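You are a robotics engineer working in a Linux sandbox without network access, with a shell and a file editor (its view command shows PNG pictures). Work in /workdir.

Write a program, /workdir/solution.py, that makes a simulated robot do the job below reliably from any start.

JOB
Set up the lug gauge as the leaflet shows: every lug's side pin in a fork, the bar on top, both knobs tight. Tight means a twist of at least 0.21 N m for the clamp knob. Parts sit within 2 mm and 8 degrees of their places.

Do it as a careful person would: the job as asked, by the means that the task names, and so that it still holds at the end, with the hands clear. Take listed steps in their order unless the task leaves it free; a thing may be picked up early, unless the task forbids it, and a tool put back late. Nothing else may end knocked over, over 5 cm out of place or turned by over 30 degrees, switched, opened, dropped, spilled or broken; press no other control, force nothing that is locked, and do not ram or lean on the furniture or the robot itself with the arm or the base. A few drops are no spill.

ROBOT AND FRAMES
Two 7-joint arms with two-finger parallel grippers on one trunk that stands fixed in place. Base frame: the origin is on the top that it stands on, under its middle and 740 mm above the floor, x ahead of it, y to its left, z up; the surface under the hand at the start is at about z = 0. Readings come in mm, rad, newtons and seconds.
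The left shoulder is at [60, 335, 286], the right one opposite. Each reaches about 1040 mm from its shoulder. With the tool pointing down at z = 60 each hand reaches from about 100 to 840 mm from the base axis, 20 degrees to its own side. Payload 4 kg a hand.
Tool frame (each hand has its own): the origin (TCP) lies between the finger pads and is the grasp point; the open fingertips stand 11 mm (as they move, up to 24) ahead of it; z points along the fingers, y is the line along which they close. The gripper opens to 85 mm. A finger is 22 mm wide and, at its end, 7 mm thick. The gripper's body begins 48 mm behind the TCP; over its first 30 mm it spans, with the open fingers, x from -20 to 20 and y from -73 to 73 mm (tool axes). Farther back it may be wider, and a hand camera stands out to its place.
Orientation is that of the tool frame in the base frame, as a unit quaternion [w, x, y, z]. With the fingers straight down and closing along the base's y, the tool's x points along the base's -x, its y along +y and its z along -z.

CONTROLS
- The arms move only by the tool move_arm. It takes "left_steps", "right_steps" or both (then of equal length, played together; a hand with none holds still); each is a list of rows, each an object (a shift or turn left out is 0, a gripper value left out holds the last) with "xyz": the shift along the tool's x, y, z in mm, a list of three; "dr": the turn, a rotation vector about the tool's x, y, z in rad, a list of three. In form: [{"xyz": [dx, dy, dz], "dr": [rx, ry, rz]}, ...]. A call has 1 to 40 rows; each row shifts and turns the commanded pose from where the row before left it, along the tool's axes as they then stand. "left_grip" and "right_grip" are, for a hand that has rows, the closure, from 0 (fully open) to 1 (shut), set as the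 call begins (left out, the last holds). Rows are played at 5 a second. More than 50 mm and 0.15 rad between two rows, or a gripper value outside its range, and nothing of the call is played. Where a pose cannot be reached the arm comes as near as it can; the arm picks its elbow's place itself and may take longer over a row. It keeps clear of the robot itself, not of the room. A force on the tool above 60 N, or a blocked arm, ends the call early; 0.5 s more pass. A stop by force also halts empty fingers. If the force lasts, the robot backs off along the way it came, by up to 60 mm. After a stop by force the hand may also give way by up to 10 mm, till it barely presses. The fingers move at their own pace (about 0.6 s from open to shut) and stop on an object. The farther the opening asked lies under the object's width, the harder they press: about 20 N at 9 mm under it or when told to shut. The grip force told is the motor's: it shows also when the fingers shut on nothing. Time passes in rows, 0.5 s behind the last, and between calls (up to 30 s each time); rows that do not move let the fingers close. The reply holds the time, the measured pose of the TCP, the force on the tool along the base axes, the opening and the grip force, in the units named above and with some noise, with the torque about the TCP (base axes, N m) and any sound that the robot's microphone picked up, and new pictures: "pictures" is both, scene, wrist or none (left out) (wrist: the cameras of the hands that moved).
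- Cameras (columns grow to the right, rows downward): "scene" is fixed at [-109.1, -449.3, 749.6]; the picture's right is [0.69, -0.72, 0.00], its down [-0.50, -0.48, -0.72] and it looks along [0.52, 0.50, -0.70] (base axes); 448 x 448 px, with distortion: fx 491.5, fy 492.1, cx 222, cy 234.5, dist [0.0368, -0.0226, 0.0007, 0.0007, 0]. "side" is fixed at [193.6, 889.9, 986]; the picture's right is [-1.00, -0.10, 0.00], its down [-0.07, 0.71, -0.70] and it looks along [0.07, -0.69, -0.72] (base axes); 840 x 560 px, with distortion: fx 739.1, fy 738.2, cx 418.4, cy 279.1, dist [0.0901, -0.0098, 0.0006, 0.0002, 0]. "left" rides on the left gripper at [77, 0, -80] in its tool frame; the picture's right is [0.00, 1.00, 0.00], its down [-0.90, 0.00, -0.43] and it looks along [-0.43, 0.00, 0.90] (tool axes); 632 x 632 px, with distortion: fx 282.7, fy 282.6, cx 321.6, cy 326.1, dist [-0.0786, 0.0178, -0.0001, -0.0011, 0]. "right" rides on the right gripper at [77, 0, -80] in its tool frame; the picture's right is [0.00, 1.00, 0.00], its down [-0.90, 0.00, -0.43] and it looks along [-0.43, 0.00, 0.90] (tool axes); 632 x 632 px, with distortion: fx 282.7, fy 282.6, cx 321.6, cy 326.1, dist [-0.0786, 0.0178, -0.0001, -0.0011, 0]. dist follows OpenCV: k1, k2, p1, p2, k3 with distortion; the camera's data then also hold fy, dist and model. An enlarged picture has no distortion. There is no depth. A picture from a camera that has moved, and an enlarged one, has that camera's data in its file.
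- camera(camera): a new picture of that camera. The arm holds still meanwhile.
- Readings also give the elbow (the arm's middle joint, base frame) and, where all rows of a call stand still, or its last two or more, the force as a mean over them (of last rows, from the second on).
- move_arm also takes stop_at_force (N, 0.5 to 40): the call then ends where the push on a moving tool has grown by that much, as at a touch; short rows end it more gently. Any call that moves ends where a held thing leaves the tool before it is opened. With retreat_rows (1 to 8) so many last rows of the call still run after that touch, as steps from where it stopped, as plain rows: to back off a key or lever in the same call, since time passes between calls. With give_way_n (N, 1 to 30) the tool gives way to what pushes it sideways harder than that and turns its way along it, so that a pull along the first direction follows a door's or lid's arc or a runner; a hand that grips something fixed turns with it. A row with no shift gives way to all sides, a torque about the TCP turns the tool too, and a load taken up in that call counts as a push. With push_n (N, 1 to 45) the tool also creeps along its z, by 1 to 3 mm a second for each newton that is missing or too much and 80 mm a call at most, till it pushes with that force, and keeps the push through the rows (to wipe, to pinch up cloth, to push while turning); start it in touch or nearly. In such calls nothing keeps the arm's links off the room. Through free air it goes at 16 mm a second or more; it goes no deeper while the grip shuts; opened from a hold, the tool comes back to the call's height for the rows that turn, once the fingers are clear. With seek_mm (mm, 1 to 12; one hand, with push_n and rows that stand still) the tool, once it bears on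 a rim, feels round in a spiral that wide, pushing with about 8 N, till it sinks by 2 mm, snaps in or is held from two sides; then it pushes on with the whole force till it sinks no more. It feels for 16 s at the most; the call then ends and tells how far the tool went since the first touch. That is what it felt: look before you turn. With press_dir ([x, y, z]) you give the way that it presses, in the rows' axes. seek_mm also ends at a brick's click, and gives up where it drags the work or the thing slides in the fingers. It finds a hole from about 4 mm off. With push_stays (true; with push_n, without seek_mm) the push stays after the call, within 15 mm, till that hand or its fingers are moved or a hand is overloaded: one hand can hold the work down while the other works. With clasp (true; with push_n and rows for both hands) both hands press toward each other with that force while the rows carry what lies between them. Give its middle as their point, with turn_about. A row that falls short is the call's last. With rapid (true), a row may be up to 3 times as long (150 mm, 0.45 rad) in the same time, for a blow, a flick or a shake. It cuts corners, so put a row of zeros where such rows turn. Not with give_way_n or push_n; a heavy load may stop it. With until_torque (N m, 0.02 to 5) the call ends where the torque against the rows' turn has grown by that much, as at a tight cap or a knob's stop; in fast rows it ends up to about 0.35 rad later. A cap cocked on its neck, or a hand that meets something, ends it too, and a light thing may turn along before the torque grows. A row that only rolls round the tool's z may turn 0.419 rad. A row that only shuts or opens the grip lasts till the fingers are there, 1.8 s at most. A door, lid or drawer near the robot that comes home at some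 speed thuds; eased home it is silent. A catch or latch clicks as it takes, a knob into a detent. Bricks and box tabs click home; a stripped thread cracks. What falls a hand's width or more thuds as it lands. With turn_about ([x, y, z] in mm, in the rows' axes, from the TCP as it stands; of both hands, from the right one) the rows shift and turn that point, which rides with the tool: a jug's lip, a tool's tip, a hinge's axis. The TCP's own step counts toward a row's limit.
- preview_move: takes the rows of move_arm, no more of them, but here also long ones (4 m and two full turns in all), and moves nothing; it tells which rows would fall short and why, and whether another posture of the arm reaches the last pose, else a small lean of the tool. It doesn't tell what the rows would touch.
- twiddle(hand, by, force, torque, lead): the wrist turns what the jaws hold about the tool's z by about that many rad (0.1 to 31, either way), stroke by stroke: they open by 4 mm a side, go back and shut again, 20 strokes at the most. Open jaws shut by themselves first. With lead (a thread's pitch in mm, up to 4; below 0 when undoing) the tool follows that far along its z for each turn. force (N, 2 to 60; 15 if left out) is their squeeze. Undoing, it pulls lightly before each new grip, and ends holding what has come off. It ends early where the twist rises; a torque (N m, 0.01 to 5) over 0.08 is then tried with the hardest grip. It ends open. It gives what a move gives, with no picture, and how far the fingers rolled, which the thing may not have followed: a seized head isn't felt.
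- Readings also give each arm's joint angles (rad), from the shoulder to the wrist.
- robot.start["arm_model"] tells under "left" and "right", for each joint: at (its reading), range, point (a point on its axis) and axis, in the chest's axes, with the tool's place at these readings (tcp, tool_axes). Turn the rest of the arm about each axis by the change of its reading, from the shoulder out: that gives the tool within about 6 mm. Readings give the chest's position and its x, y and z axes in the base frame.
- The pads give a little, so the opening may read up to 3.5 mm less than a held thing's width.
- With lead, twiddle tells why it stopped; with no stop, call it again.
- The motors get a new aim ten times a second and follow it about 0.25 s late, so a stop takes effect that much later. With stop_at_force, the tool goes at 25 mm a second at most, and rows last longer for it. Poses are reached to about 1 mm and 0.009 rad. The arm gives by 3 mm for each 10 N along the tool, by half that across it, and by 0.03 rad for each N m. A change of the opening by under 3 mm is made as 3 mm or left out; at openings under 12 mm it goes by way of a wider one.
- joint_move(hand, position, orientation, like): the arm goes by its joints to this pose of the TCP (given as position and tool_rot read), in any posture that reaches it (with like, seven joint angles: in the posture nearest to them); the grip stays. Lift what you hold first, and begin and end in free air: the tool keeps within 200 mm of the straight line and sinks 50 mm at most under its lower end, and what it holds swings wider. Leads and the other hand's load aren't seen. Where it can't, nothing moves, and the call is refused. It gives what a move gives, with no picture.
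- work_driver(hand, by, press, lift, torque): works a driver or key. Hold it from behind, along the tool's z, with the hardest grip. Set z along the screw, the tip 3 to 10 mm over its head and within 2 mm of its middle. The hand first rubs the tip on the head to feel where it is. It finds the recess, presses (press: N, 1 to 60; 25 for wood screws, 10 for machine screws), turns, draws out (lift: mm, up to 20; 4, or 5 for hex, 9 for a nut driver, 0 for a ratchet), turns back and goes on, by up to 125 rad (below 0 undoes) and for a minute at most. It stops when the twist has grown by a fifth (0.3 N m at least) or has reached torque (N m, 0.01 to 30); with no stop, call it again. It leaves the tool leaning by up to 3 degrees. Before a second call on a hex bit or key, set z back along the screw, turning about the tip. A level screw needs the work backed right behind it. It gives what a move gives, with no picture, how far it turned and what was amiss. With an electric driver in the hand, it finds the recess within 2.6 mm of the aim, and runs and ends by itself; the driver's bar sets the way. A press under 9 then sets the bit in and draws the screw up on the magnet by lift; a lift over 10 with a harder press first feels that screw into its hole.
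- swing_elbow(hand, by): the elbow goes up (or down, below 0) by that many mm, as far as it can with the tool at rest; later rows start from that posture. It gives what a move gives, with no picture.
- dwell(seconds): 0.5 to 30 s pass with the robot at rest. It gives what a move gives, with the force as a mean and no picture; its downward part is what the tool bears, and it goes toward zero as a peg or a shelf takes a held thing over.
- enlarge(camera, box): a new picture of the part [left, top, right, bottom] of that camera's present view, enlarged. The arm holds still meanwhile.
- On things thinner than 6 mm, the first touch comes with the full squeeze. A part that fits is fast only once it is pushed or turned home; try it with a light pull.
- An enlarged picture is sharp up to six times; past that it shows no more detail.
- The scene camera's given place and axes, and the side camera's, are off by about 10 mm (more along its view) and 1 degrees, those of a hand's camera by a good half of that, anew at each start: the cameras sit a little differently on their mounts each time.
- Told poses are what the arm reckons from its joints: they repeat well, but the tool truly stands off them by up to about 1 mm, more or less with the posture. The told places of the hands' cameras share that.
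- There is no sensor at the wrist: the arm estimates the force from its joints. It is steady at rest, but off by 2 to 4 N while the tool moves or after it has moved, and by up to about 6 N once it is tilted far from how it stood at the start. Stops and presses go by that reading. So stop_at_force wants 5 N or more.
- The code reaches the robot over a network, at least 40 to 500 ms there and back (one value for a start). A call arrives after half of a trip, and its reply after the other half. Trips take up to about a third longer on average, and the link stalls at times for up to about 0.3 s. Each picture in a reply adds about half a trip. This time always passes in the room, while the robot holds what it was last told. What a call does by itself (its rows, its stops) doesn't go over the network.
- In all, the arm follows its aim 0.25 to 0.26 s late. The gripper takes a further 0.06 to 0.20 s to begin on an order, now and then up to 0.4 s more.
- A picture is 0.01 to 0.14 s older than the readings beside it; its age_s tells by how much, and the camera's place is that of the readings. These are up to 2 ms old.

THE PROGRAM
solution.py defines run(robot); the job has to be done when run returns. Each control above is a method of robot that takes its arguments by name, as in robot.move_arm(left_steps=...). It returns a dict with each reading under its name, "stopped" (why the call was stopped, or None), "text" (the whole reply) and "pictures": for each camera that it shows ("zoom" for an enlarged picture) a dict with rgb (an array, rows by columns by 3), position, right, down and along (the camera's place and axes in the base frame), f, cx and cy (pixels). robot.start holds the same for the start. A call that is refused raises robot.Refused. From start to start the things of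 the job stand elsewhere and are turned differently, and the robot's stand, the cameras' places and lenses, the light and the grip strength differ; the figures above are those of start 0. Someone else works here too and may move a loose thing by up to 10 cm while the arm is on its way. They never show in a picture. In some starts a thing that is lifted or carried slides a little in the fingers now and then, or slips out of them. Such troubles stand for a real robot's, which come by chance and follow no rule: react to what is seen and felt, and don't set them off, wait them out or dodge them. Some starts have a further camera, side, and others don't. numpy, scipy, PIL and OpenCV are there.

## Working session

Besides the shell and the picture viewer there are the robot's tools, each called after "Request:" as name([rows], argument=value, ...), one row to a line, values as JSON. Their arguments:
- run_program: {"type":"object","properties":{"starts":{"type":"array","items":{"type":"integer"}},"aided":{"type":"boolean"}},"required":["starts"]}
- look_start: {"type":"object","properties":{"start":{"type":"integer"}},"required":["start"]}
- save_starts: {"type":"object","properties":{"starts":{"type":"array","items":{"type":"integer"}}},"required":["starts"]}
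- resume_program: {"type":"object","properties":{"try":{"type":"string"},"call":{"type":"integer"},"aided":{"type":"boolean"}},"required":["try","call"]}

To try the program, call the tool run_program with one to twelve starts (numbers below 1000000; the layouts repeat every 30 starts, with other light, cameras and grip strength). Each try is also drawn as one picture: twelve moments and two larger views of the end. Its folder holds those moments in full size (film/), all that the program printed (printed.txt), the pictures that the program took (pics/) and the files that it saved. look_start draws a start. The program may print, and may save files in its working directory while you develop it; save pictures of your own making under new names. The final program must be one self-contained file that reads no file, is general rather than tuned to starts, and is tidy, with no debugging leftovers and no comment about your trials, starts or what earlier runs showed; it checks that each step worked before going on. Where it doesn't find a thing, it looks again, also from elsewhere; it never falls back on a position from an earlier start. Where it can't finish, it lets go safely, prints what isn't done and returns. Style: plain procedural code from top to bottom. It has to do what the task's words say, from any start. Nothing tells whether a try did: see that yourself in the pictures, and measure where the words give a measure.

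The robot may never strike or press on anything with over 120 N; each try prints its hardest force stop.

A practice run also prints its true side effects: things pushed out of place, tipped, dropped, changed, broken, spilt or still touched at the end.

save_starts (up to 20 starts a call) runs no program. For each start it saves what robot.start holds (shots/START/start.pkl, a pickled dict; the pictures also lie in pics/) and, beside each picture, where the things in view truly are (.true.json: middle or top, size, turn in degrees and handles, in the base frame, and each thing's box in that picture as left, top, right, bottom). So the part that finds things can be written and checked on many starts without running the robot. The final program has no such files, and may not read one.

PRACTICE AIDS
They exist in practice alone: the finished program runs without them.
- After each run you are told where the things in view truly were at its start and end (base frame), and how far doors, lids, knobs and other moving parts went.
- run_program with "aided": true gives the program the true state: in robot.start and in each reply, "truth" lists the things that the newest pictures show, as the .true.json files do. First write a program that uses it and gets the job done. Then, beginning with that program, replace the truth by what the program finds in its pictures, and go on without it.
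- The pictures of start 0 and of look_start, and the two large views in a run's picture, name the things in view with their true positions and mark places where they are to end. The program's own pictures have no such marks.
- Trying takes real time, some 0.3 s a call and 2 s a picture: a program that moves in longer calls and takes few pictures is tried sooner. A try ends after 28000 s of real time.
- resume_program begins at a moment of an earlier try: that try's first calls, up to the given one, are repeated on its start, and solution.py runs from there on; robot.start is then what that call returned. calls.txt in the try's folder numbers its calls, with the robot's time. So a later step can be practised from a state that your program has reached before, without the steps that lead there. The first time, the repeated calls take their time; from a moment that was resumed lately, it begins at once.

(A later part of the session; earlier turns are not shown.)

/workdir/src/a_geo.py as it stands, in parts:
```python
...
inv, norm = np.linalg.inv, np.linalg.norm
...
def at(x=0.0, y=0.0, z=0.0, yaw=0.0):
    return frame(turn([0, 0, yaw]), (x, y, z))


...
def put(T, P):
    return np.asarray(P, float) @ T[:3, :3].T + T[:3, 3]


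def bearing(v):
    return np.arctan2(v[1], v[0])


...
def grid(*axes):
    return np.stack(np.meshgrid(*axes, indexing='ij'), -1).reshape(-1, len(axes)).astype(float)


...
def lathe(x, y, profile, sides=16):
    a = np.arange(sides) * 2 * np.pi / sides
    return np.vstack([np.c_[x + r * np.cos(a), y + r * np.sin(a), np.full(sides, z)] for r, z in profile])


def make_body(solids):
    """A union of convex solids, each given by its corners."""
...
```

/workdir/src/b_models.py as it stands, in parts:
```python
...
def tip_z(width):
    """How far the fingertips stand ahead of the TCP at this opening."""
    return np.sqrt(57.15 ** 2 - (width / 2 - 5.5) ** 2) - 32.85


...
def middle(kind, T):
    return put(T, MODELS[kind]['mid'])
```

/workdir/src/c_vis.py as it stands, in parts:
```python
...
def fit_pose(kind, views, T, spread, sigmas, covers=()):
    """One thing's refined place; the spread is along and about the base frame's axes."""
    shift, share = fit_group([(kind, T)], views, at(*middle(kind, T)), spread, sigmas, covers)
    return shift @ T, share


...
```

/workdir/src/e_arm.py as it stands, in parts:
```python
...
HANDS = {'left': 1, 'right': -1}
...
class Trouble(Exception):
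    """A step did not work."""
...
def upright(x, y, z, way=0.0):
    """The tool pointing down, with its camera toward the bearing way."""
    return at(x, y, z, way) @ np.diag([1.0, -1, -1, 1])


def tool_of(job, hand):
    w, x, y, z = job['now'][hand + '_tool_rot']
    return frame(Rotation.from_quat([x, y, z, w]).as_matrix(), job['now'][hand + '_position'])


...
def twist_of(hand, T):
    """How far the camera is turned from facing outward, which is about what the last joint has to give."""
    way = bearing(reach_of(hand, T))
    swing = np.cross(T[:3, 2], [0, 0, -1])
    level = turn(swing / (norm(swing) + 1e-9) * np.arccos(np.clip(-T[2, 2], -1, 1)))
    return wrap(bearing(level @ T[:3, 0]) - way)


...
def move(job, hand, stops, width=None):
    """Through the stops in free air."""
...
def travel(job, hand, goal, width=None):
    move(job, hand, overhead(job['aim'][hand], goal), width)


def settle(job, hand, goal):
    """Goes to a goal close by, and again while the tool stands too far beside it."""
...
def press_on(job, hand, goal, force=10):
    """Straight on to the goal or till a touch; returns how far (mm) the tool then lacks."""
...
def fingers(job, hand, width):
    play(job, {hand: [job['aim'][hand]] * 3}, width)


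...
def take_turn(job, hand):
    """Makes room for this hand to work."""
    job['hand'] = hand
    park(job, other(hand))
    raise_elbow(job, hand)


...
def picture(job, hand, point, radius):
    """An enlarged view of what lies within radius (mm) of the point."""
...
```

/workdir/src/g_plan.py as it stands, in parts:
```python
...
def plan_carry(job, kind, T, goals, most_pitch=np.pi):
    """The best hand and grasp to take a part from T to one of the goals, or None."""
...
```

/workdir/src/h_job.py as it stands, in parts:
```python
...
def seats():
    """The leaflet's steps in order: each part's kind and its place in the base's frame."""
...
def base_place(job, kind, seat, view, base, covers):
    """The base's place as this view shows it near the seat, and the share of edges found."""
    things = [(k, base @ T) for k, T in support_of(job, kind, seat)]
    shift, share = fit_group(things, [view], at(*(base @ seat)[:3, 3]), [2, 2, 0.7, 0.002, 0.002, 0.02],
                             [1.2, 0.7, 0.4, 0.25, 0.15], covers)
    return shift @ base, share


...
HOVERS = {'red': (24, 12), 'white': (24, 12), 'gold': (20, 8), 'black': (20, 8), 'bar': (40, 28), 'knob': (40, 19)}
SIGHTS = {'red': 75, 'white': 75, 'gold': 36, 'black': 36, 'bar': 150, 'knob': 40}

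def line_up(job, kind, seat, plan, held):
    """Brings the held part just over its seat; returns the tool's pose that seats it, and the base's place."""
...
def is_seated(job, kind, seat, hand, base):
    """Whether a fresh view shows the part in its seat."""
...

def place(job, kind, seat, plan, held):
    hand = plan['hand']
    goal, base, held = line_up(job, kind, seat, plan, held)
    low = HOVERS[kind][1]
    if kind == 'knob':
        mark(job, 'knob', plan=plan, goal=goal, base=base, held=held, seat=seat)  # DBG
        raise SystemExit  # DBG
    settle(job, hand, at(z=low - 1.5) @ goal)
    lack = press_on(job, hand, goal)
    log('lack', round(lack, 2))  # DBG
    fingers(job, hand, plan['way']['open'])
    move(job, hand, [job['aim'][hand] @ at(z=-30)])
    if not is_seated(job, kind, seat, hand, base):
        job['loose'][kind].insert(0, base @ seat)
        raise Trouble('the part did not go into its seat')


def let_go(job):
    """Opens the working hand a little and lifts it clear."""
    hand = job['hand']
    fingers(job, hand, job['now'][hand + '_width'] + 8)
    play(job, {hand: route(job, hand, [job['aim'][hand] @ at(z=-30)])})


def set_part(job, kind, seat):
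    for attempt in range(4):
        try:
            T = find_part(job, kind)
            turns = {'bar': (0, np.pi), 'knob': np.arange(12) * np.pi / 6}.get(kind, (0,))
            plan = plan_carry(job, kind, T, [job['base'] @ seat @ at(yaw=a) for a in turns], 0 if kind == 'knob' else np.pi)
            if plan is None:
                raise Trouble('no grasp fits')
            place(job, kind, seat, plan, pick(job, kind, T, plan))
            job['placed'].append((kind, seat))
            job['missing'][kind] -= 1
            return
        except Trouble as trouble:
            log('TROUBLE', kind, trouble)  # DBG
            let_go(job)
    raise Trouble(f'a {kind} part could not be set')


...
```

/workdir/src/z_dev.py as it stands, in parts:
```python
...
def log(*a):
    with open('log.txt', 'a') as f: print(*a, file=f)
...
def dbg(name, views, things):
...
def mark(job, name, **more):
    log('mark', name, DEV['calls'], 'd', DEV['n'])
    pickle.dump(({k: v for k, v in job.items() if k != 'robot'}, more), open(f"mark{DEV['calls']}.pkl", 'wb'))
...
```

```bash
cd /workdir && cat src/c_vis.py src/d_find.py
```

```text
# ---------------------------------------------------------------- laying models on pictures

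def tone_of(kind, img):
    """A grey picture in which this kind of thing is brighter than what it lies on."""
    red, green, blue = np.moveaxis(2 * np.log(img), 2, 0)
    if kind == 'board':
        return blue - red
    if kind in ('base', 'bar'):
        return red - blue
    if kind == 'red':
        return np.maximum(red - green, 0.45)
    if kind == 'gold':
        return np.maximum(green - blue, 0.35)
    if kind == 'white':
        return red
    return -np.maximum(np.maximum(red, green), blue)


def make_view(pic, cam, tool, width):
    """A picture without distortion, with the places of its camera and of the fingers in it."""
    img = cv2.GaussianBlur(np.sqrt(pic['rgb'].astype(np.float32) + 4) * 16, (0, 0), 0.8)
    noise = np.median(norm(img[:, 2:] - img[:, :-2], axis=2))
    return {'img': img, 'f': pic['f'], 'c': np.array([pic['cx'], pic['cy']]), 'size': np.array(img.shape[1::-1]),
            'grain': max(3.0, 2.5 * noise), 'cam': cam, 'tool': tool, 'width': width,
            'rgb': pic['rgb'],  # DBG
            'covers': [(make_body(finger_solids(width)), tool, 0.7)]}


def pixels(view, C):
    """Picture places of points given in the camera's frame."""
    return C[:, :2] / np.maximum(C[:, 2:], 1.0) * view['f'] + view['c']


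def seen_edges(model, view, T, covers):
    """Indices of the edge points that show with the model at T in the camera's frame."""
    eye = inv(T)[:3, 3]
    ray = eye - model['P']
    ray /= norm(ray, axis=1)[:, None]
    f1, f2 = (ray * model['N1']).sum(1), (ray * model['N2']).sum(1)
    u = pixels(view, put(T, model['P']))
    ok = (f1 * f2 < 0) | (model['sharp'] & (f1 > 0) & (f2 > 0))
    ok &= (np.abs((ray * model['T']).sum(1)) < 0.95) & (u > 4).all(1) & (u < view['size'] - 5).all(1)
    i = np.flatnonzero(ok)
    i = i[~hidden(model, model['P'][i], eye)]
    for body, place, margin in covers:
        back = inv(place) @ view['cam']
        i = i[~hidden(body, put(back @ T, model['P'][i]), back[:3, 3], margin)]
    return i


def edge_profiles(model, view, T, i, reach):
    """Where and how strong the picture's edges are across each edge point, within reach (mm) either way."""
    C = put(T, model['P'][i])
    u = pixels(view, C)
    t = pixels(view, put(T, model['P'][i] + 0.1 * model['T'][i])) - u
    t /= norm(t, axis=1)[:, None]
    n = np.c_[-t[:, 1], t[:, 0]]
    scale = view['f'] / C[:, 2]
    half = int(np.clip(reach * scale.max() + 3, 5, 70))
    s = np.arange(-half, half + 1, dtype=float)
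    line = 0
    for along in (-2, 0, 2):
        q = (u[:, None] + along * t[:, None] + s[None, :, None] * n[:, None]).astype(np.float32)
        line = line + cv2.remap(view['img'], q[..., 0], q[..., 1], cv2.INTER_LINEAR, borderMode=cv2.BORDER_REPLICATE)
    g = norm(line[:, 2:] - line[:, :-2], axis=2) / 3
    left, mid, right = g[:, :-2], g[:, 1:-1], g[:, 2:]
    peak = (mid > left) & (mid >= right)
    place = s[2:-2] + np.where(peak, 0.5 * (left - right) / np.minimum(left - 2 * mid + right, -1e-6), 0)
    strength = np.where(peak, mid ** 2 / (mid ** 2 + view['grain'] ** 2) * (0.6 + 0.4 * mid / (mid + 25)), 0)
    return {'P': model['P'][i], 'u': u, 'n': n, 'scale': scale, 'place': place / scale[:, None], 'strength': strength}


def fit(terms, x, spread, sigmas):
    """Moves the numbers x till the models' edges lie on the pictures' edges.

    A term is (model, view, pose, covers), where pose(x) is the model's place in the camera's frame.
    Each number is held near zero with its spread; the sigmas (mm) are the stages from coarse to fine.
    Returns x and the share of the edges that were found.
    """
    x, hold = np.array(x, float), 1 / np.array(spread, float) ** 2
    nudge = np.minimum(np.array(spread) * 1e-2, 1e-3)
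    found = [np.zeros(1)]
    for sigma in sigmas:
        sets = []
        for model, view, pose, covers in terms:
            T = pose(x)
            i = seen_edges(model, view, T, covers)
            if len(i) > 8:
                prof = edge_profiles(model, view, T, i, 3 * sigma + 0.5)
                moved = [pixels(view, put(pose(x + e), prof['P'])) - prof['u'] for e in np.diag(nudge)]
                sets.append((prof, (np.array(moved) * prof['n']).sum(2).T / nudge / prof['scale'][:, None]))
        if not sets:
            return x, 0.0
        x0 = x.copy()
        for _ in range(5):
            H, g, found = np.diag(hold), -hold * x, []
            for prof, J in sets:
                blur = np.maximum(sigma, 0.7 / prof['scale'])
                off = prof['place'] - (J @ (x - x0))[:, None]
                w = prof['strength'] * np.exp(-0.5 * (off / blur[:, None]) ** 2)
                weight = 1 / (8 * blur ** 2 * (w.sum(1) + 0.25))
                H = H + J.T @ ((weight * w.sum(1))[:, None] * J)
                g = g + J.T @ (weight * (w * off).sum(1))
                found.append(w.max(1))
            x = x + 1.3 * np.linalg.solve(H, g)
    return x, float(np.concatenate(found).mean())


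def fit_group(things, views, pivot, spread, sigmas, covers=(), guess=np.zeros(6)):
    """The rigid shift (base frame) that lays things (kind, T) on the views, and the share of their edges found.

    The spread and the first guess are along and about the pivot's axes.
    """
    back, terms = inv(pivot), []
    for view in views:
        for kind, T in things:
            others = [(MODELS[k], place, 0.0) for k, place in things if place is not T]
            terms.append((MODELS[kind], view, lambda x, A=inv(view['cam']) @ pivot, B=back @ T: A @ step_of(x) @ B,
                          view['covers'] + list(covers) + others))
    x, share = fit(terms, guess, spread, sigmas)
    return pivot @ step_of(x) @ back, share


def fit_pose(kind, views, T, spread, sigmas, covers=()):
    """One thing's refined place; the spread is along and about the base frame's axes."""
    shift, share = fit_group([(kind, T)], views, at(*middle(kind, T)), spread, sigmas, covers)
    return shift @ T, share


def shadow(body, T, eye, centre, half, res):
    """The body's outline as the eye sees it on the level plane through centre, filled; res mm a pixel."""
    mask = np.zeros((2 * half + 1,) * 2, np.uint8)
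    P = put(T, body['corners']) - eye
    flat = eye[:2] + P[:, :2] * (centre[2] - eye[2]) / np.minimum(P[:, 2:], -1)
    u = (((flat - centre[:2]) / res + half) * 8).astype(np.int32)
    for corners in np.split(u, np.cumsum([len(s) for s in body['solids']])[:-1]):
        cv2.fillConvexPoly(mask, cv2.convexHull(corners), 1, shift=3)
    return mask.astype(np.float32)


def flux_map(view, kind, centre, half, res, covers):
    """A level map whose sum over a shape tells how much of its rim has the kind's tone on the inside."""
    a = np.arange(-half, half + 1) * res
    u = pixels(view, put(inv(view['cam']), centre + grid(a, a, [0])[:, [1, 0, 2]]))
    seen = ((u > 2) & (u < view['size'] - 3)).all(1).reshape(len(a), -1).astype(np.float32)
    for body, place, _ in view['covers'] + list(covers):
        seen *= 1 - cv2.dilate(shadow(body, place, view['cam'][:3, 3], centre, half, res), np.ones((5, 5)))
    tone = cv2.GaussianBlur(tone_of(kind, view['img']), (0, 0), 0.4 * res * view['f'] / norm(view['cam'][:3, 3] - centre))
    u = u.reshape(len(a), -1, 2).astype(np.float32)
    tone = cv2.remap(tone, u, None, cv2.INTER_LINEAR, borderMode=cv2.BORDER_REPLICATE)
    gy, gx = np.gradient(cv2.GaussianBlur(tone, (0, 0), 1.2))
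    gain = seen / (cv2.dilate(np.hypot(gx, gy), np.ones((5, 5))) + 0.06)
    return -np.gradient(gx * gain, axis=1) - np.gradient(gy * gain, axis=0), seen


def search(kind, views, centre, reach, res, turns, rises, count, apart, covers=()):
    """The best places (score, T) for the model's outline with its middle within reach (mm) of centre."""
    model = MODELS[kind]
    centre, n, m = np.array(centre, float), int(reach / res), int(1.25 * model['radius'] / res) + 2
    total = np.zeros((len(rises), len(turns), 2 * n + 1, 2 * n + 1), np.float32)
    shown = np.zeros_like(total)
    for view in views:
        eye = view['cam'][:3, 3]
        slides = np.round(np.outer(rises, centre[:2] - eye[:2]) / (eye[2] - centre[2]) / res).astype(int)
        spare = np.abs(slides).max()
        flux, seen = flux_map(view, kind, centre, n + m + spare, res, covers)
        if not seen.any():
            continue
        if reach > 80:
            eye = centre + [0, 0, eye[2] - centre[2]]
        for k, R in enumerate(turns):
            T = frame(R, centre - R @ model['mid'])
            mask = shadow(model, T, eye, centre, m, res)
            if kind == 'knob':
                mask += 2 * shadow(KNOB_HOLE, T @ at(z=15 * (R[:, 2] @ (eye - centre) > 0)), eye, centre, m, res)
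            rim = np.hypot(*np.gradient(mask))
            rim_sum = rim.sum()
            score = cv2.matchTemplate(flux, mask / rim_sum, cv2.TM_CCORR)
            share = np.ones_like(score) if seen.all() else cv2.matchTemplate(seen, rim / rim_sum, cv2.TM_CCORR)
            for j, (dx, dy) in enumerate(slides + spare):
                total[j, k] += score[dy:dy + 2 * n + 1, dx:dx + 2 * n + 1]
                shown[j, k] += share[dy:dy + 2 * n + 1, dx:dx + 2 * n + 1]
    total /= np.maximum(shown, 1.0) + 0.15
    best, rise, found = total.max(0), total.argmax(0), []
    a = np.arange(-n, n + 1) * res
    for _ in range(count):
        k, row, col = np.unravel_index(best.argmax(), best.shape)
        middle = centre + [a[col], a[row], rises[rise[k, row, col]]]
        found.append((float(best[k, row, col]), frame(turns[k], middle - turns[k] @ model['mid'])))
        alike = np.einsum('kij,ij->k', turns, turns[k]) >= 1 + 2 * np.cos(apart[1]) - 1e-6
        best[alike] = np.where(np.hypot(a - a[col], a[:, None] - a[row]) < apart[0], -9, best[alike])
    return found


def orientations(yaw_step, yaw_span=360, tilts=(0,), tilt_step=20):
    """Rotations that cover these yaws and tilts (degrees)."""
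    out = []
    for tilt in np.radians(tilts):
        ways = max(1, round(360 * np.sin(tilt) / tilt_step))
        for way in np.arange(ways) * 2 * np.pi / ways:
            lean = turn([tilt * np.cos(way), tilt * np.sin(way), 0])
            out += [lean @ turn([0, 0, yaw]) for yaw in np.radians(np.arange(0, yaw_span, yaw_step))]
    return np.array(out)


# ---------------------------------------------------------------- finding things

def shows(view, point):
    u = pixels(view, put(inv(view['cam']), [point]))[0]
    return (u > 0).all() and (u < view['size']).all()


def locate(kind, views, centre, reach=12, tilts=(0,), finest=0.15, covers=()):
    """The place of a thing whose middle is near centre, and the share of its edges that show there."""
    model = MODELS[kind]
    small = model['radius'] < 30
    res = 1.0 if small else 2.0
    if kind == 'knob':
        turns = orientations(15, 30, tilts, 12)
    elif small:
        turns = orientations(15, 360, tilts, 18)
    else:
        turns = orientations(5 if kind in BLOCK_SIDE else 2, 180, tilts, 10)
    guesses = [T for _, T in search(kind, views, centre, reach, res, turns, np.arange(-12, 13, 2 * res),
                                    1 + 2 * len(tilts), (3 * res, 0.3 if small else 0.1))]
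    if kind in ('red', 'white', 'base'):
        guesses += [T @ at(yaw=np.pi) for T in guesses]
    spread = [3, 3, 3, 0.3, 0.3, 0.3]
    fits = [fit_pose(kind, views, T, spread, [res, 0.6 * res, max(finest, 0.4)], covers) for T in guesses]
    T = max(fits, key=lambda f: f[1])[0]
    return fit_pose(kind, views, T, spread, [max(finest, s) for s in (0.4, 0.25, 0.15)], covers)


def sight(kind, views, centre, reach, count, covers=()):
    """Likely places (share of edges, T) of a kind of thing anywhere within reach of centre, best first."""
    model, found = MODELS[kind], []
    small = model['radius'] < 30
    turns = orientations(360 if kind == 'knob' else 30) if small else orientations(10 if kind in BLOCK_SIDE else 2, 180)
    for score, T in search(kind, views, centre, reach, 2 if small else 3, turns, [0], count,
                           (min(0.8 * model['radius'], 25), np.pi), covers):
        seeing = [v for v in views if shows(v, middle(kind, T))]
        if score > 0.12 and seeing:
            T, share = locate(kind, seeing, middle(kind, T), 8, (0, 15) if kind in BLOCK_SIDE else (0,), 0.5)
            found.append((share, T))
    found.sort(key=lambda f: -f[0])
    return [(share, T) for k, (share, T) in enumerate(found)
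            if all(norm(middle(kind, T) - middle(kind, other)) > 18 for _, other in found[:k])]
```

```bash
cd /workdir && cat src/f_survey.py src/g_plan.py; cat build.py; cat dev.py mont.py
```

```text
# ---------------------------------------------------------------- calibration and survey

def straighten(pic):
    """The picture without lens distortion."""
    def matrix(fy):
        return np.array([[pic['f'], 0, pic['cx']], [0, fy, pic['cy']], [0, 0, 1]])
    rgb = cv2.undistort(pic['rgb'], matrix(pic.get('fy', pic['f'])), np.array(pic['dist']), None, matrix(pic['f']))
    return dict(pic, rgb=rgb)


def edge_maps(view, spread):
    """For six directions, how near (within spread pixels) each pixel lies to an edge that way."""
    gx, gy = np.gradient(view['img'], axis=(1, 0))
    maps = []
    for a in np.arange(6) * np.pi / 6:
        across = norm(gx * np.cos(a) + gy * np.sin(a), axis=2)
        along = norm(gy * np.cos(a) - gx * np.sin(a), axis=2)
        g = np.maximum(across - along, 0).astype(np.float32) ** 2
        g = cv2.dilate(g / (g + view['grain'] ** 2), np.ones((int(spread) | 1,) * 2))
        maps.append(cv2.GaussianBlur(g, (0, 0), spread / 2))
    return np.pad(np.array(maps)[:, 1:-1, 1:-1], ((0, 0), (1, 1), (1, 1)))


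def shift_scores(model, view, T, shifts):
    """How well the model's edges meet the picture's, for each of the shifts in the camera's frame."""
    i = seen_edges(model, view, T, ())
    i = i[np.linspace(0, len(i) - 1, 60).astype(int)]
    C = put(T, model['P'][i])
    t = pixels(view, put(T, model['P'][i] + 0.1 * model['T'][i])) - pixels(view, C)
    way = np.round(np.arctan2(t[:, 0], -t[:, 1]) * 6 / np.pi).astype(int) % 6
    u = pixels(view, (C[None] + shifts[:, None]).reshape(-1, 3)).round().astype(int)
    u = np.clip(u, 0, view['size'] - 1).reshape(len(shifts), -1, 2)
    return edge_maps(view, 0.012 * view['f'])[way, u[..., 1], u[..., 0]].mean(1)


def pad_terms(views, first):
    """Terms that lay the finger pads on the views; x[first:first + 6] moves the camera on its mount."""
    return [(PADS[side], v, lambda x, T=inv(v['cam']) @ v['tool'] @ at(0, side * v['width'] / 2, tip_z(v['width'])):
             inv(step_of(x[first:first + 6])) @ T, ()) for v in views for side in PADS]


def skew_camera(job, hand, x, views):
    job['skew'][hand] = job['skew'][hand] @ step_of(x)
    for view in views:
        view['cam'] = view['cam'] @ step_of(x)


def calibrate_on_fingers(job):
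    """Finds how each hand's camera truly sits, from its own fingers open and nearly shut."""
    views = {hand: [view_of(job, hand, straighten(job['lens'][hand]))] for hand in HANDS}
    play(job, {hand: [job['aim'][hand]] * 4 for hand in HANDS}, 21)
    shifts = grid(np.arange(-18, 19), np.arange(-18, 19), np.arange(-32, 33, 2))
    spread = [8, 8, 12, 0.012, 0.012, 0.012]
    for hand in HANDS:
        views[hand].append(picture(job, hand, put(tool_of(job, hand), [0, 0, 5]), 32))
        terms = pad_terms(views[hand], 0)
        scores = sum(shift_scores(pad, view, pose(np.zeros(6)), -shifts) for pad, view, pose, _ in terms)
        fits = []
        for _ in range(6):
            best = shifts[scores.argmax()]
            scores[norm(shifts - best, axis=1) < 2.5] = -1
            fits.append(fit(terms, np.r_[best, 0, 0, 0], spread, [0.7, 0.4, 0.25]))
        x, share = fit(terms, max(fits, key=lambda f: f[1])[0], spread, [0.2, 0.12, 0.12])
        log('fingers', hand, x[:3], np.degrees(x[3:]), share)  # DBG
        skew_camera(job, hand, x, views[hand])
    return views


def calibrate_on_board(job, finger_views, views):
    """Refines the cameras' places together with the board and the base, which lie level."""
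    terms = []
    for k, hand in enumerate(HANDS):
        terms += pad_terms(finger_views[hand], 6 * k)
        for view in views[hand]:
            for j, kind in ((12, 'board'), (15, 'base')):
                def pose(x, k=k, j=j, cam=view['cam'], T=job[kind]):
                    return inv(cam @ step_of(x[6 * k:6 * k + 6])) @ T @ at(x[j], x[j + 1], x[18], x[j + 2])
                covers = [(MODELS['base'], job['base'], 0.0)] if kind == 'board' else []
                terms.append((MODELS[kind], view, pose, view['covers'] + covers))
    spread = 2 * [3, 3, 3, 0.02, 0.02, 0.02] + 2 * [5, 5, 0.05] + [3]
    x, share = fit(terms, np.zeros(19), spread, [1.5, 1, 0.6, 0.4, 0.25, 0.15, 0.15])
    log('board cal', x, share)  # DBG
    for k, hand in enumerate(HANDS):
        skew_camera(job, hand, x[6 * k:6 * k + 6], views[hand])
    for j, kind in ((12, 'board'), (15, 'base')):
        job[kind] = job[kind] @ at(x[j], x[j + 1], x[18], x[j + 2])


def overview(job, round_):
    """Views of the whole table from both hands; each round looks from other places."""
    x, y = [(310, 0), (270, 50), (370, -50), (230, -30)][round_ % 4]
    views = {hand: [] for hand in HANDS}
    for hand in HANDS:
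        if tool_of(job, hand)[2, 3] < 250:
            move(job, hand, [at(z=200 - tool_of(job, hand)[2, 3]) @ tool_of(job, hand)])
        raise_elbow(job, hand)
    for station in (500, 290, 80):
        goals = {'left': upright(x, y + station, 320), 'right': upright(x, y + station - 420, 320)}
        play(job, {hand: route(job, hand, [goals[hand]]) for hand in HANDS}, FULL_WIDTH)
        for hand in HANDS:
            size = job['lens'][hand]['rgb'].shape[0]
            views[hand].append(enlarged(job, hand, [size / 6, 0, size * 5 / 6, size * 2 / 3]))
    return views


def find_level(kind, views, centre, z):
    """The board or the base, lying level with its origin at the height z."""
    turns = orientations(3, 180)
    spread = [5, 5, 1.5, 1e-4, 1e-4, 0.1]
    fits = [fit_pose(kind, views, at(*T[:2, 3], z, bearing(T[:, 0]) + flip), spread, [3, 2, 1.2, 0.7])
            for _, T in search(kind, views, centre, 330, 4, turns, [0], 2, (20, np.pi)) for flip in (0, np.pi)]
    T, share = max(fits, key=lambda f: f[1])
    log(kind, ypr(T), [round(f[1], 2) for f in fits])  # DBG
    if share < 0.3:
        raise Trouble(f'the {kind} was not found')
    return T


def survey(job, kinds, finger_views=None):
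    """Looks over the table for the base and for loose things of these kinds."""
    by_hand = overview(job, job['surveys'])
    job['surveys'] += 1
    views = by_hand['left'] + by_hand['right']
    if finger_views:
        job['board'] = find_level('board', views, (320, 50, 10 + MODELS['board']['mid'][2]), 10)
    level = job['board'][2, 3]
    if not job['placed']:
        job['base'] = find_level('base', views, (*job['board'][:2, 3], level + 32), level + 16)
    if finger_views:
        calibrate_on_board(job, finger_views, by_hand)
    for kind in kinds:
        covers = [(BOARD_PADS, job['board'], 0.0), (MODELS['base'], job['base'], 0.0)] if kind == 'white' else []
        count, z = {'red': (2, 8), 'white': (4, 8), 'bar': (3, 14)}.get(kind, (14, 7))
        found = sight(kind, views, (*job['board'][:2, 3], level + z), 520, count, covers)
        job['loose'][kind] = [T for _, T in found if not is_placed(job, kind, T)]
        log('survey', kind, [(round(q, 2), *middle(kind, T).round().astype(int).tolist()) for q, T in found[:5]])  # DBG


def is_placed(job, kind, T):
    return any(k == kind and norm(middle(kind, T) - middle(kind, job['base'] @ seat)) < 9 for k, seat in job['placed'])


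# ---------------------------------------------------------------- choosing a grasp

def hold(axis, centre, width, spare, depths, slides, cost=0.0):
    """Two faces to grip: the fingers close along axis, open by spare, and reach past centre by a depth."""
    return {'axis': np.array(axis, float), 'centre': np.array(centre, float), 'width': width,
            'open': width + spare, 'depths': depths, 'slides': slides, 'cost': cost}


LUG_HOLDS = [hold((1, 0, 0), (0, 0, 8), 10, 7, (3.3, 2.2, 5), (0, 2, -2, 5, -5, 8, -8)),
             hold((0, 1, 0), (14, 0, 1.2), 11, 7, (4, 2, 6), (0, 3, -3, 6, -6), 6.0)]
BLOCK_HOLDS = [hold((0, 1, 0), (0, 0, 6), 49, 12, (3.5, 1), (0, 10, -10, 20, -20, 30, -30))]
HOLDS = {'gold': LUG_HOLDS, 'black': LUG_HOLDS, 'red': BLOCK_HOLDS, 'white': BLOCK_HOLDS,
         'bar': [hold((0, 1, 0), (0, 0, 5), 18, 10, (3, 1), (0, 12, -12))],
         'knob': [hold((np.cos(a), np.sin(a), 0), (0, 0, 10), 28.8, 10, (4, 2), (0,))
                  for a in np.radians(np.arange(15, 180, 30))]}
PITCHES = np.radians([0, 7, -7] + [k * a for a in range(15, 181, 15) for k in (1, -1)])
ROLLS = np.radians([0, 6, -6, 12, -12])
# The table, and the room that the leaflet may take behind the board, in the board's frame.
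SURROUNDS = make_body([box(-900, 900, -600, 600, -60, -10),
                       np.array([[x, y, z] for x in (-310, 310) for y, z in ((150, -10), (345, 265), (400, -10))])])


@lru_cache
def gripper(width):
    above = [box(-20, 20, -45, 45, -78, -48), lathe(0, 0, [(45, -78), (45, -200)], 8), box(45, 100, -24, 24, -120, -62)]
    return make_model(finger_solids(width) + above, spacing=3)


def clearance(width, T, obstacles):
    """The least gap (mm, up to 5) between the gripper at T and the obstacles (body, place)."""
    hand, least = gripper(width), 5.0
    points = put(T, hand['P'])
    for body, place in obstacles:
        P = put(inv(place), points)
        P = P[((P > body['corners'].min(0) - 5) & (P < body['corners'].max(0) + 5)).all(1)]
        if len(P):
            least = min(least, gap_to(body, P).min(), gap_to(hand, put(inv(T) @ place, body['corners'])).min())
    return least


def obstacles_of(job):
    things = [('board', job['board']), ('base', job['base'])]
    things += [(kind, job['base'] @ seat) for kind, seat in job['placed']]
    things += [(kind, T) for kind, found in job['loose'].items() for T in found[:job['missing'][kind]]]
    return [(SURROUNDS, job['board'])] + [(MODELS[kind], T) for kind, T in things]


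def strain(hand, T):
    """How awkward this pose of the tool is for the arm; infinite where it is out of reach."""
    reach, twist, lean = reach_of(hand, T), abs(twist_of(hand, T)), np.pi - tilt_of(T)
    if norm(reach) < 250 or norm(reach[:2]) > 712 or twist > 2.75 or lean > 0.96:
        return np.inf
    return max(0, 275 - norm(reach)) / 25 + max(0, norm(reach) - 620) / 30 + 1.5 * max(0, twist - 1.7) + 2 * lean ** 2


def grasps(kind, T):
    """Ways to grip a part that lies at T. The pads undo a roll as they shut, so 'shut' may differ from 'come'."""
    for way in HOLDS[kind]:
        for y in (way['axis'], -way['axis']):
            level = frame(np.c_[np.cross(y, [0, 0, -1]), y, [0, 0, -1]], way['centre'])
            for pitch, roll in grid(PITCHES, ROLLS):
                shut = level @ step_of([0, 0, 0, 0, pitch, 0])
                come = shut @ step_of([0, 0, 0, roll, 0, 0])
                if (T @ come)[2, 2] > -0.57:
                    continue
                for depth in way['depths']:
                    for slide in way['slides']:
                        back = at(slide, 0, depth - tip_z(way['width']))
                        cost = way['cost'] + 4 * min(abs(pitch), 0.5) + 12 * abs(roll) + 0.1 * abs(slide)
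                        cost += 1.2 * (way['depths'][0] - depth if depth <= way['depths'][0] else 0.5)
                        yield {'way': way, 'come': come @ back, 'shut': shut @ back, 'pitch': pitch, 'cost': cost}


def reachable(job, hand, stops):
    poses = route(job, hand, stops)
    rows = rows_of([poses[k] for k in np.unique(np.linspace(0, len(poses) - 1, 40).round().astype(int))])
    reply = job['robot'].preview_move(**{hand + '_steps': rows})
    if 'every row is in reach' not in reply['text']: log('preview', reply['text'][:600])  # DBG
    return 'every row is in reach' in reply['text']


def plan_carry(job, kind, T, goals, most_pitch=np.pi):
    """The best hand and grasp to take a part from T to one of the goals, or None."""
    obstacles, options, gaps = obstacles_of(job), [], {}
    for n, grasp in enumerate(grasps(kind, T)):
        for hand in HANDS:
            cost = grasp['cost'] + strain(hand, T @ grasp['come']) + 0.7 * (hand != job['hand'])
            if cost < np.inf and abs(grasp['pitch']) <= most_pitch:
                options.append((cost, n, hand, grasp))
    options.sort(key=lambda o: o[0])

    def squeeze(key, width, tool, things):
        if key not in gaps:
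            gaps[key] = clearance(width, tool, things)
        return np.inf if gaps[key] < 0.7 else 1.5 * max(0, 2.2 - gaps[key])
    plans = []
    for cost, n, hand, grasp in options:
        if len(plans) > 5 and cost > sorted(p['cost'] for p in plans)[5]:
            break
        ease, k = min((strain(hand, goal @ grasp['shut']), k) for k, goal in enumerate(goals))
        width = grasp['way']['open']
        if ease < np.inf:
            cost += ease + squeeze(n, width, T @ grasp['come'], obstacles + [(MODELS[kind], T)])
            if cost < np.inf:
                cost += squeeze((n, k), width, goals[k] @ grasp['shut'], obstacles)
            if cost < np.inf:
                plans.append(dict(grasp, cost=cost, hand=hand, goal=goals[k]))
    for plan in sorted(plans, key=lambda p: p['cost'])[:12]:
        hand, pick, drop = plan['hand'], T @ plan['come'], plan['goal'] @ plan['shut']
        take_turn(job, hand)
        if reachable(job, hand, overhead(tool_of(job, hand), pick) + overhead(pick, drop)):
            log('plan', hand, round(plan['cost'], 1), 'pitch', round(np.degrees(plan['pitch'])), 'tcp', plan['come'][:3, 3],  # DBG
                'twist', round(twist_of(hand, pick), 2), round(twist_of(hand, drop), 2), 'span', norm(reach_of(hand, pick)).round())  # DBG
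            return plan
    return None
import glob,sys,re
# build.py final | dev [markfile [experiment.py]]
src=''.join(open(f).read() for f in sorted(glob.glob('/workdir/src/[a-y]_*.py')))
if sys.argv[1]=='final':
    src=''.join(l for l in src.splitlines(True) if '# DBG' not in l)
else:
    src+=open('/workdir/src/z_dev.py').read()+f"RESUME = {('/workdir/'+sys.argv[2]) if len(sys.argv)>2 else None!r}\n"
    if len(sys.argv)>3: src+=open(sys.argv[3]).read()
compile(src,'solution.py','exec'); open('/workdir/solution.py','w').write(src); print(len(src.splitlines()),'lines')
import os
os.environ['OMP_NUM_THREADS']=os.environ['OPENBLAS_NUM_THREADS']='1'
import glob,pickle,time,sys
for _f in sorted(glob.glob('/workdir/src/[a-y]_*.py')): exec(compile(open(_f).read(),_f,'exec'))
cv2.setNumThreads(1)
from mont import mont
from multiprocessing import Pool
np.set_printoptions(precision=2,suppress=True,linewidth=200)
def load(s):
    d=pickle.load(open(f'/workdir/data/{s}.pkl','rb'))
    for p in d['views']: p.update(make_view(p,p['cam'],p['tool'],p['width']))
    d['survey']=[v for v in d['views'] if v['tag']=='survey']
    return d
def draw(v,items,scale=1,crop=None):
    im=cv2.resize(v['rgb'][...,::-1],None,fx=scale,fy=scale,interpolation=cv2.INTER_CUBIC).copy()
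    for model,T in items:
        T=inv(v['cam'])@T; i=seen_edges(model,v,T,v['covers'])
        for u in (pixels(v,put(T,model['P'][i]))+.5)*scale-.5: cv2.circle(im,tuple((u*16).round().astype(int)),10,(0,255,0),-1,cv2.LINE_AA,4)
    return im
def ypr(T): return np.r_[T[:3,3],np.degrees(bearing(T[:,0])),np.degrees(tilt_of(T))].round(1)
NAME={'board':'gauge kit board','base':'gauge base','bar':'gauge bar','red':'nest block','white':'nest block','gold':'plated lug','black':'plated lug','knob':'clamp knob'}
import cv2,numpy as np,sys
def mont(files,out,cols=3,size=632):
    ims=[]
    for f in files:
        im=cv2.imread(f) if isinstance(f,str) else f
        im=cv2.resize(im,(size,size),interpolation=cv2.INTER_AREA)
        if isinstance(f,str): cv2.putText(im,f.split('/')[-1][:-4],(5,20),0,0.6,(0,255,255),1)
        ims.append(im)
    while len(ims)%cols: ims.append(ims[0]*0)
    cv2.imwrite(out,np.vstack([np.hstack(ims[i:i+cols]) for i in range(0,len(ims),cols)]))
if __name__=='__main__':
    mont(sys.argv[4:],sys.argv[1],int(sys.argv[2]),int(sys.argv[3]))
```

```bash
cd /workdir && ls runs/015_start3 runs/015_start3/film; cat runs/015_start3/log.txt; tail -30 runs/015_start3/printed.txt; tail -22 runs/015_start3/calls.txt
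```

```text
runs/015_start3:
calls.txt
d001_close_knob.jpg
d001_close_knob.pkl
d002_close_knob.jpg
d002_close_knob.pkl
d003_pre_knob.jpg
d003_pre_knob.pkl
d004_hover_knob.jpg
d004_hover_knob.pkl
d005_hover_knob.jpg
d005_hover_knob.pkl
d006_k_knob.jpg
d006_k_knob.pkl
d007_k_knob.jpg
d007_k_knob.pkl
d008_k_knob.jpg
d008_k_knob.pkl
d009_k_knob.jpg
d009_k_knob.pkl
d010_k_knob.jpg
d010_k_knob.pkl
film
film.png
log.txt
mark265.pkl
pics
printed.txt
solution.py

runs/015_start3/film:
00_21s.png
01_62s.png
02_78s.png
03_102s.png
04_123s.png
05_159s.png
06_187s.png
07_234s.png
08_276s.png
09_351s.png
10_430s.png
11_648s.png
close knob right [ 307.2 -269.7   10.2    7.2    1.2] 0.66
plan right 0.7 pitch 0 tcp [ 0.   0.  29.6] twist -1.43 -1.23 span 257.0
pregrasp [-0.61  0.06  0.14] [-0.77  0.62 -0.33] 0.72
  press [ 0.21 -0.38 -0.67] [ 2.  2. -1.] [1.5, -0.4, 0.5]
grip 28.8 38.3 [2.6, -1.0, 0.8]
hover 40 held [-0.22  0.07  0.37] [0.14 0.41 0.02] 0.73 base [-1.37 -0.64 -0.35] 0.04 0.43 28.8
hover 19 held [-0.07 -0.01  0.09] [ 0.05 -0.24 -0.  ] 0.71 base [-0.18  0.1   0.21] -0.04 0.52 28.8
  settle [-0.09  0.03  0.  ] [-2. -1.  0.]
mark knob 265 d 5
  press [ 0.19 -0.78 -1.4 ] [ 4. -2.  0.] [0.2, 0.2, 2.8]
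touch [ 0.2  -0.76 -7.4 ] [ 0. -0.  0.] [0.2, 0.2, 2.8] [0.09, 0.29, 0.02] 28.8 -1.169
tw [ 0.2  -0.76 -6.7 ] [-0.   -0.   -0.28] [2.5, 1.5, -1.5] [-0.24, 0.38, -0.04] 44.0 -0.932
['time_s: 430.2', 'fingers rolled: 6.004', 'strokes: 4']
tw [ 0.11 -1.06 -4.  ] [-0.01  0.    2.17] [-0.2, -0.4, -1.0] [0.14, 0.02, 0.11] 44.0 -2.997
['time_s: 493.6', 'fingers rolled: 15.01', 'strokes: 6']
tw [-0.06 -0.92 -1.3 ] [-0.    0.01  2.18] [-0.3, -0.6, -1.2] [0.21, -0.13, -0.12] 44.0 -3.007
['time_s: 567.4', 'fingers rolled: 15.708', 'strokes: 6']
tw [ 1.11 -0.86  1.5 ] [-0.   -0.    0.07] [1.2, 0.4, -1.5] [0.08, 0.19, 0.14] 44.0 -1.187
['time_s: 647.2', 'fingers rolled: 13.491', 'strokes: 7', 'stopped: the twist at the wrist rose to the torque asked for']
END 275 calls 551 s real 2 s cpu
254 379.4 s preview_move
255 383.2 s move_arm
256 383.4 s enlarge
257 384.8 s move_arm
258 386.4 s move_arm
259 388.4 s move_arm
260 389.6 s move_arm
261 393.3 s move_arm
262 393.6 s enlarge
263 395.0 s move_arm
264 395.2 s enlarge
265 396.6 s move_arm
266 398.1 s move_arm
267 398.3 s enlarge
268 430.2 s twiddle
269 430.5 s enlarge
270 493.6 s twiddle
271 493.9 s enlarge
272 567.4 s twiddle
273 567.7 s enlarge
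274 647.2 s twiddle
275 647.4 s enlarge
```

View /workdir/pics/a.png

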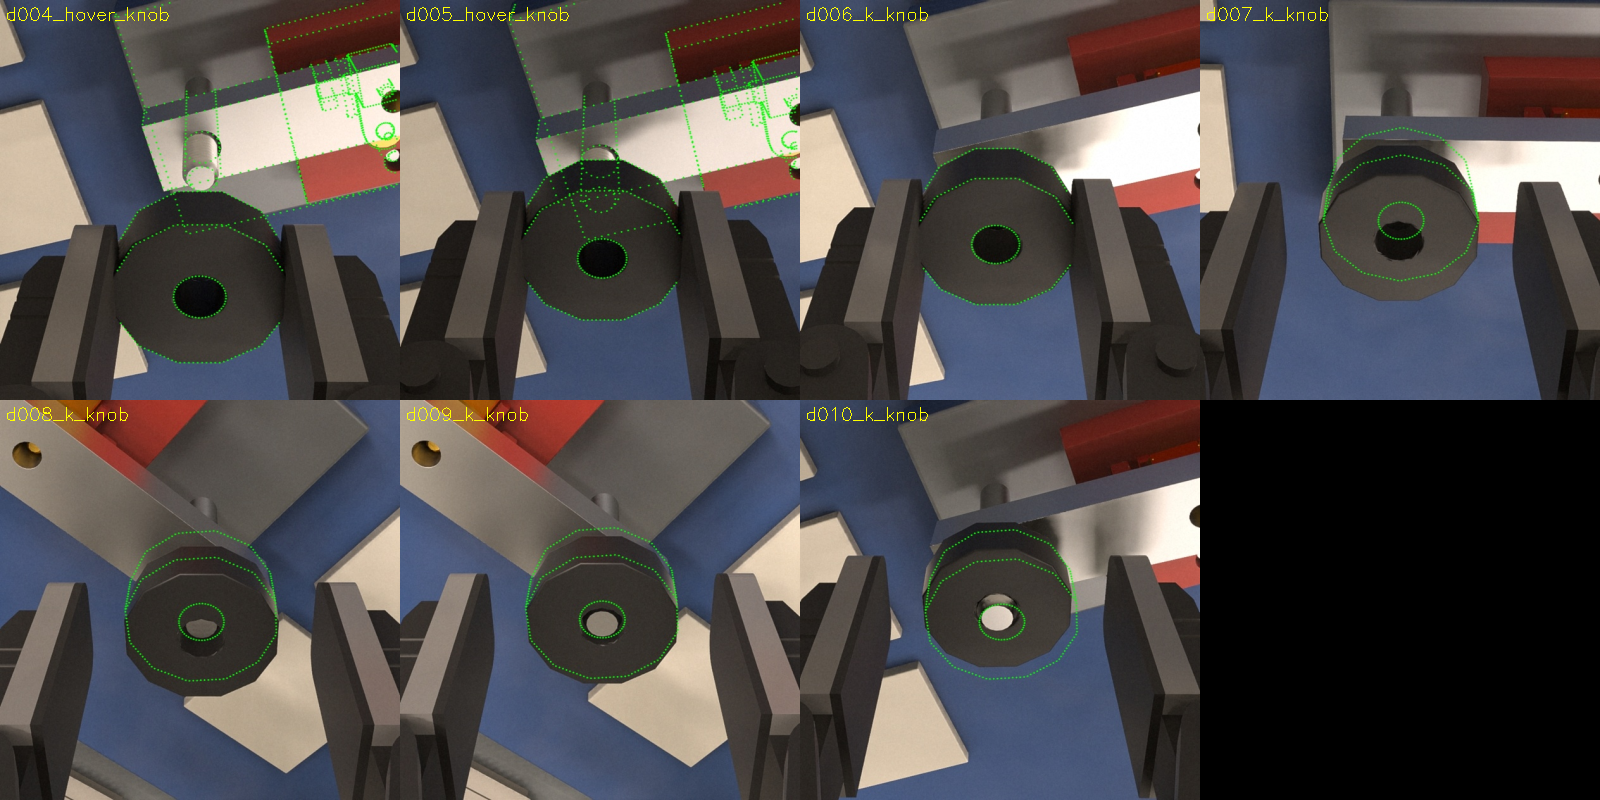

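View /workdir/runs/015_start3/film.png

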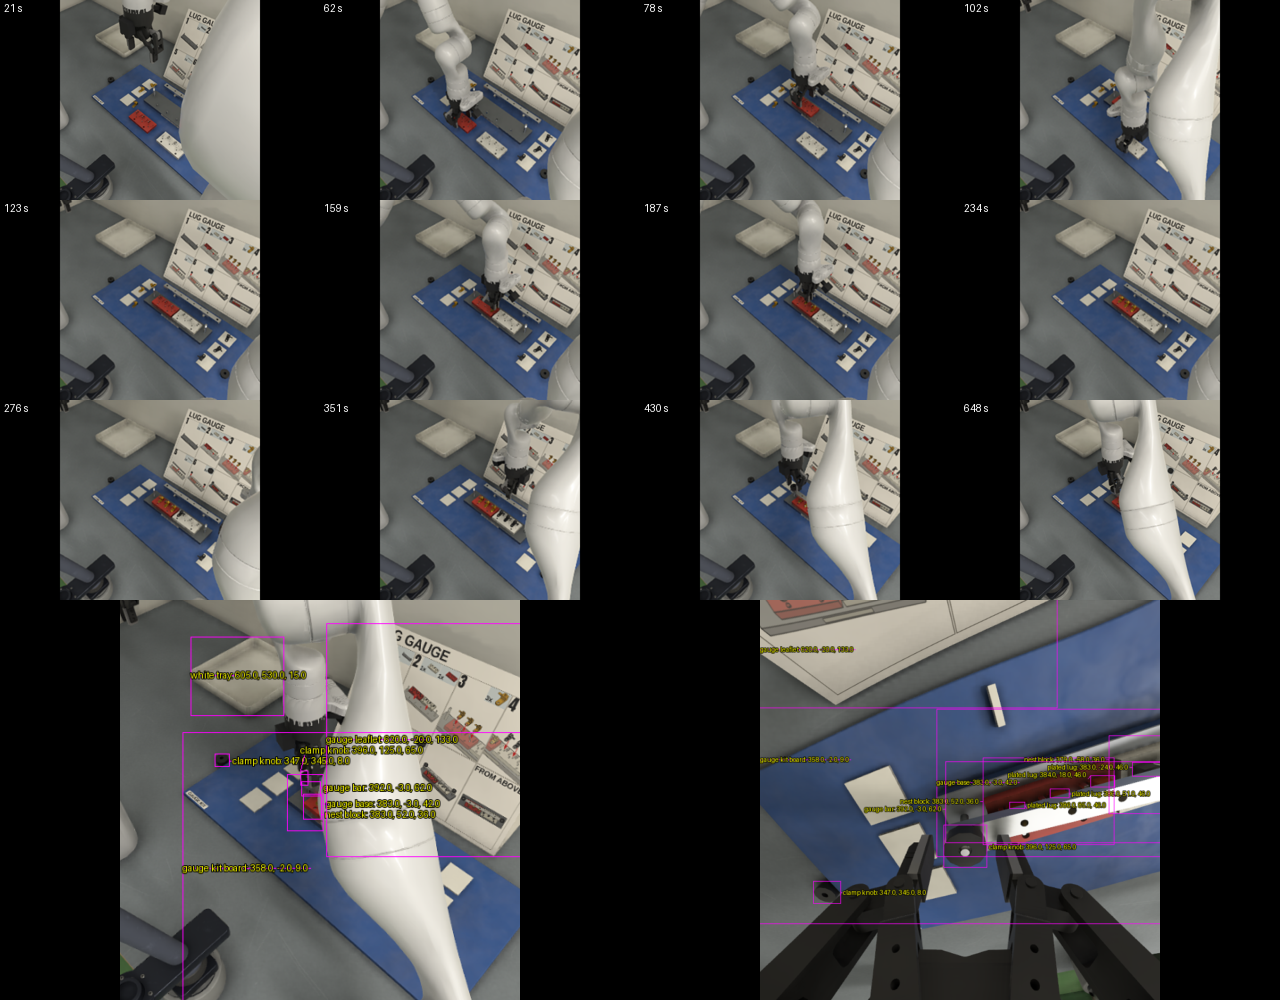

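```bash
cd /workdir
python - <<'E'
import re
s=open('src/h_job.py').read()
old=s[s.index("def place(job"):s.index("def let_go(job")]
new='''def place(job, kind, seat, plan, held):
    hand = plan['hand']
    goal, base, held = line_up(job, kind, seat, plan, held)
    settle(job, hand, at(z=HOVERS[kind][1] - 1.5) @ goal)
    lack = press_on(job, hand, at(z=4 * (kind == 'knob')) @ goal)
    log('lack', round(lack, 2))  # DBG
    fingers(job, hand, plan['way']['open'])
    move(job, hand, [job['aim'][hand] @ at(z=-30)])
    job['base'] = base
    if kind != 'knob' and not is_seated(job, kind, seat, hand, base):
        job['loose'][kind].insert(0, base @ seat)
        raise Trouble('the part did not go into its seat')


'''
s=s.replace(old,new).replace("plan_carry(job, kind, T, [job['base'] @ seat @ at(yaw=a) for a in turns], 0 if kind == 'knob' else np.pi)","plan_carry(job, kind, T, [job['base'] @ seat @ at(yaw=a) for a in turns])").replace("'knob': 40}","'knob': 60}")
open('src/h_job.py','w').write(s)
E
cat > e3.py <<'E'
LEAD=1.25
def over_knob(job, seat, rise, side=0):
    hand = 'left' if (job['base'] @ seat)[1, 3] > 0 else 'right'
    spot = put(job['base'] @ seat, [0, 0, rise + 6 + tip_z(28.8)])
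    ways = [upright(*spot, bearing(job['base'][:, 1]) + a) for a in (0, np.pi)]
    return hand, sorted(ways, key=lambda T: abs(twist_of(hand, T)))[0] @ at(yaw=side)
def knob_rise(job, seat, side=0):
    hand, T = over_knob(job, seat, 25, side)
    take_turn(job, hand)
    now = job['aim'][hand]
    if norm((now - T)[:2, 3]) < 8:
        move(job, hand, [at(z=T[2, 3] - now[2, 3]) @ now, T], 50)
    else:
        travel(job, hand, T, 50)
    view = picture(job, hand, middle('knob', job['base'] @ seat), 60)
    base, ground = base_place(job, 'knob', seat, view, job['base'], [(make_body([lathe(0, 0, [(15, 0), (15, 23)])]), job['base'] @ seat, 0.5)])
    fits = [fit_pose('knob', [view], base @ seat @ at(z=z, yaw=a), [0.1, 0.1, 2, 0.005, 0.005, 0.2], [0.8, 0.5, 0.3, 0.2, 0.15])
            for z, a in grid((0, 2.5, 5, 7.5), (0, 0.17, 0.35))]
    K, share = max(fits, key=lambda f: f[1])
    off = inv(base @ seat) @ K
    log('rise', side, off[:3, 3], round(share, 2), 'base', (base @ seat - job['base'] @ seat)[:3, 3], round(ground, 2), job['now']['time_s'])
    dbg('rise', [view], [('knob', K), ('bar', base @ seats()[8][1])])
    job['base'] = base
    return off[2, 3]
def turn_knob(job, seat, rise, by, torque):
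    hand, T = over_knob(job, seat, rise)
    move(job, hand, [at(z=12) @ T], 40)
    settle(job, hand, T)
    while by > 0.1:
        job['now'] = job['robot'].twiddle(hand=hand, by=min(by, 31), lead=LEAD, torque=torque)
        job['aim'][hand] = tool_of(job, hand)
        e = inv(T) @ tool_of(job, hand)
        log('tw', round(by, 1), torque, e[:3, 3], job['now'][hand + '_ft_torque'], [l for l in job['now']['text'].split('\n') if not l.startswith(('left_', 'right_', 'chest'))], [k for k in job['now'] if not k.startswith(('left', 'right'))])
        if job['now']['stopped']:
            return
        by -= float(job['now']['fingers rolled']) + 0.3
def experiment(job):
    job['aim']={h:tool_of(job,h) for h in HANDS}
    for kind,seat in seats()[9:]:
        set_part(job,kind,seat); job['placed'].pop()
        r=knob_rise(job,seat); knob_rise(job,seat,1.5)
        turn_knob(job,seat,r,(r-2.5)/LEAD*2*np.pi,0.15)
        r=knob_rise(job,seat); knob_rise(job,seat,1.5)
        turn_knob(job,seat,r,(r-0.5)/LEAD*2*np.pi,0.15)
        r=knob_rise(job,seat); knob_rise(job,seat,1.5)
    mark(job,'down')
    for kind,seat in (seats()[10],seats()[9]):
        r=knob_rise(job,seat)
        turn_knob(job,seat,r,12,0.35)
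        r=knob_rise(job,seat)
    mark(job,'tight')
E
python build.py dev runs/012_start3/mark249.pkl e3.py
```

```text
1181 lines
```

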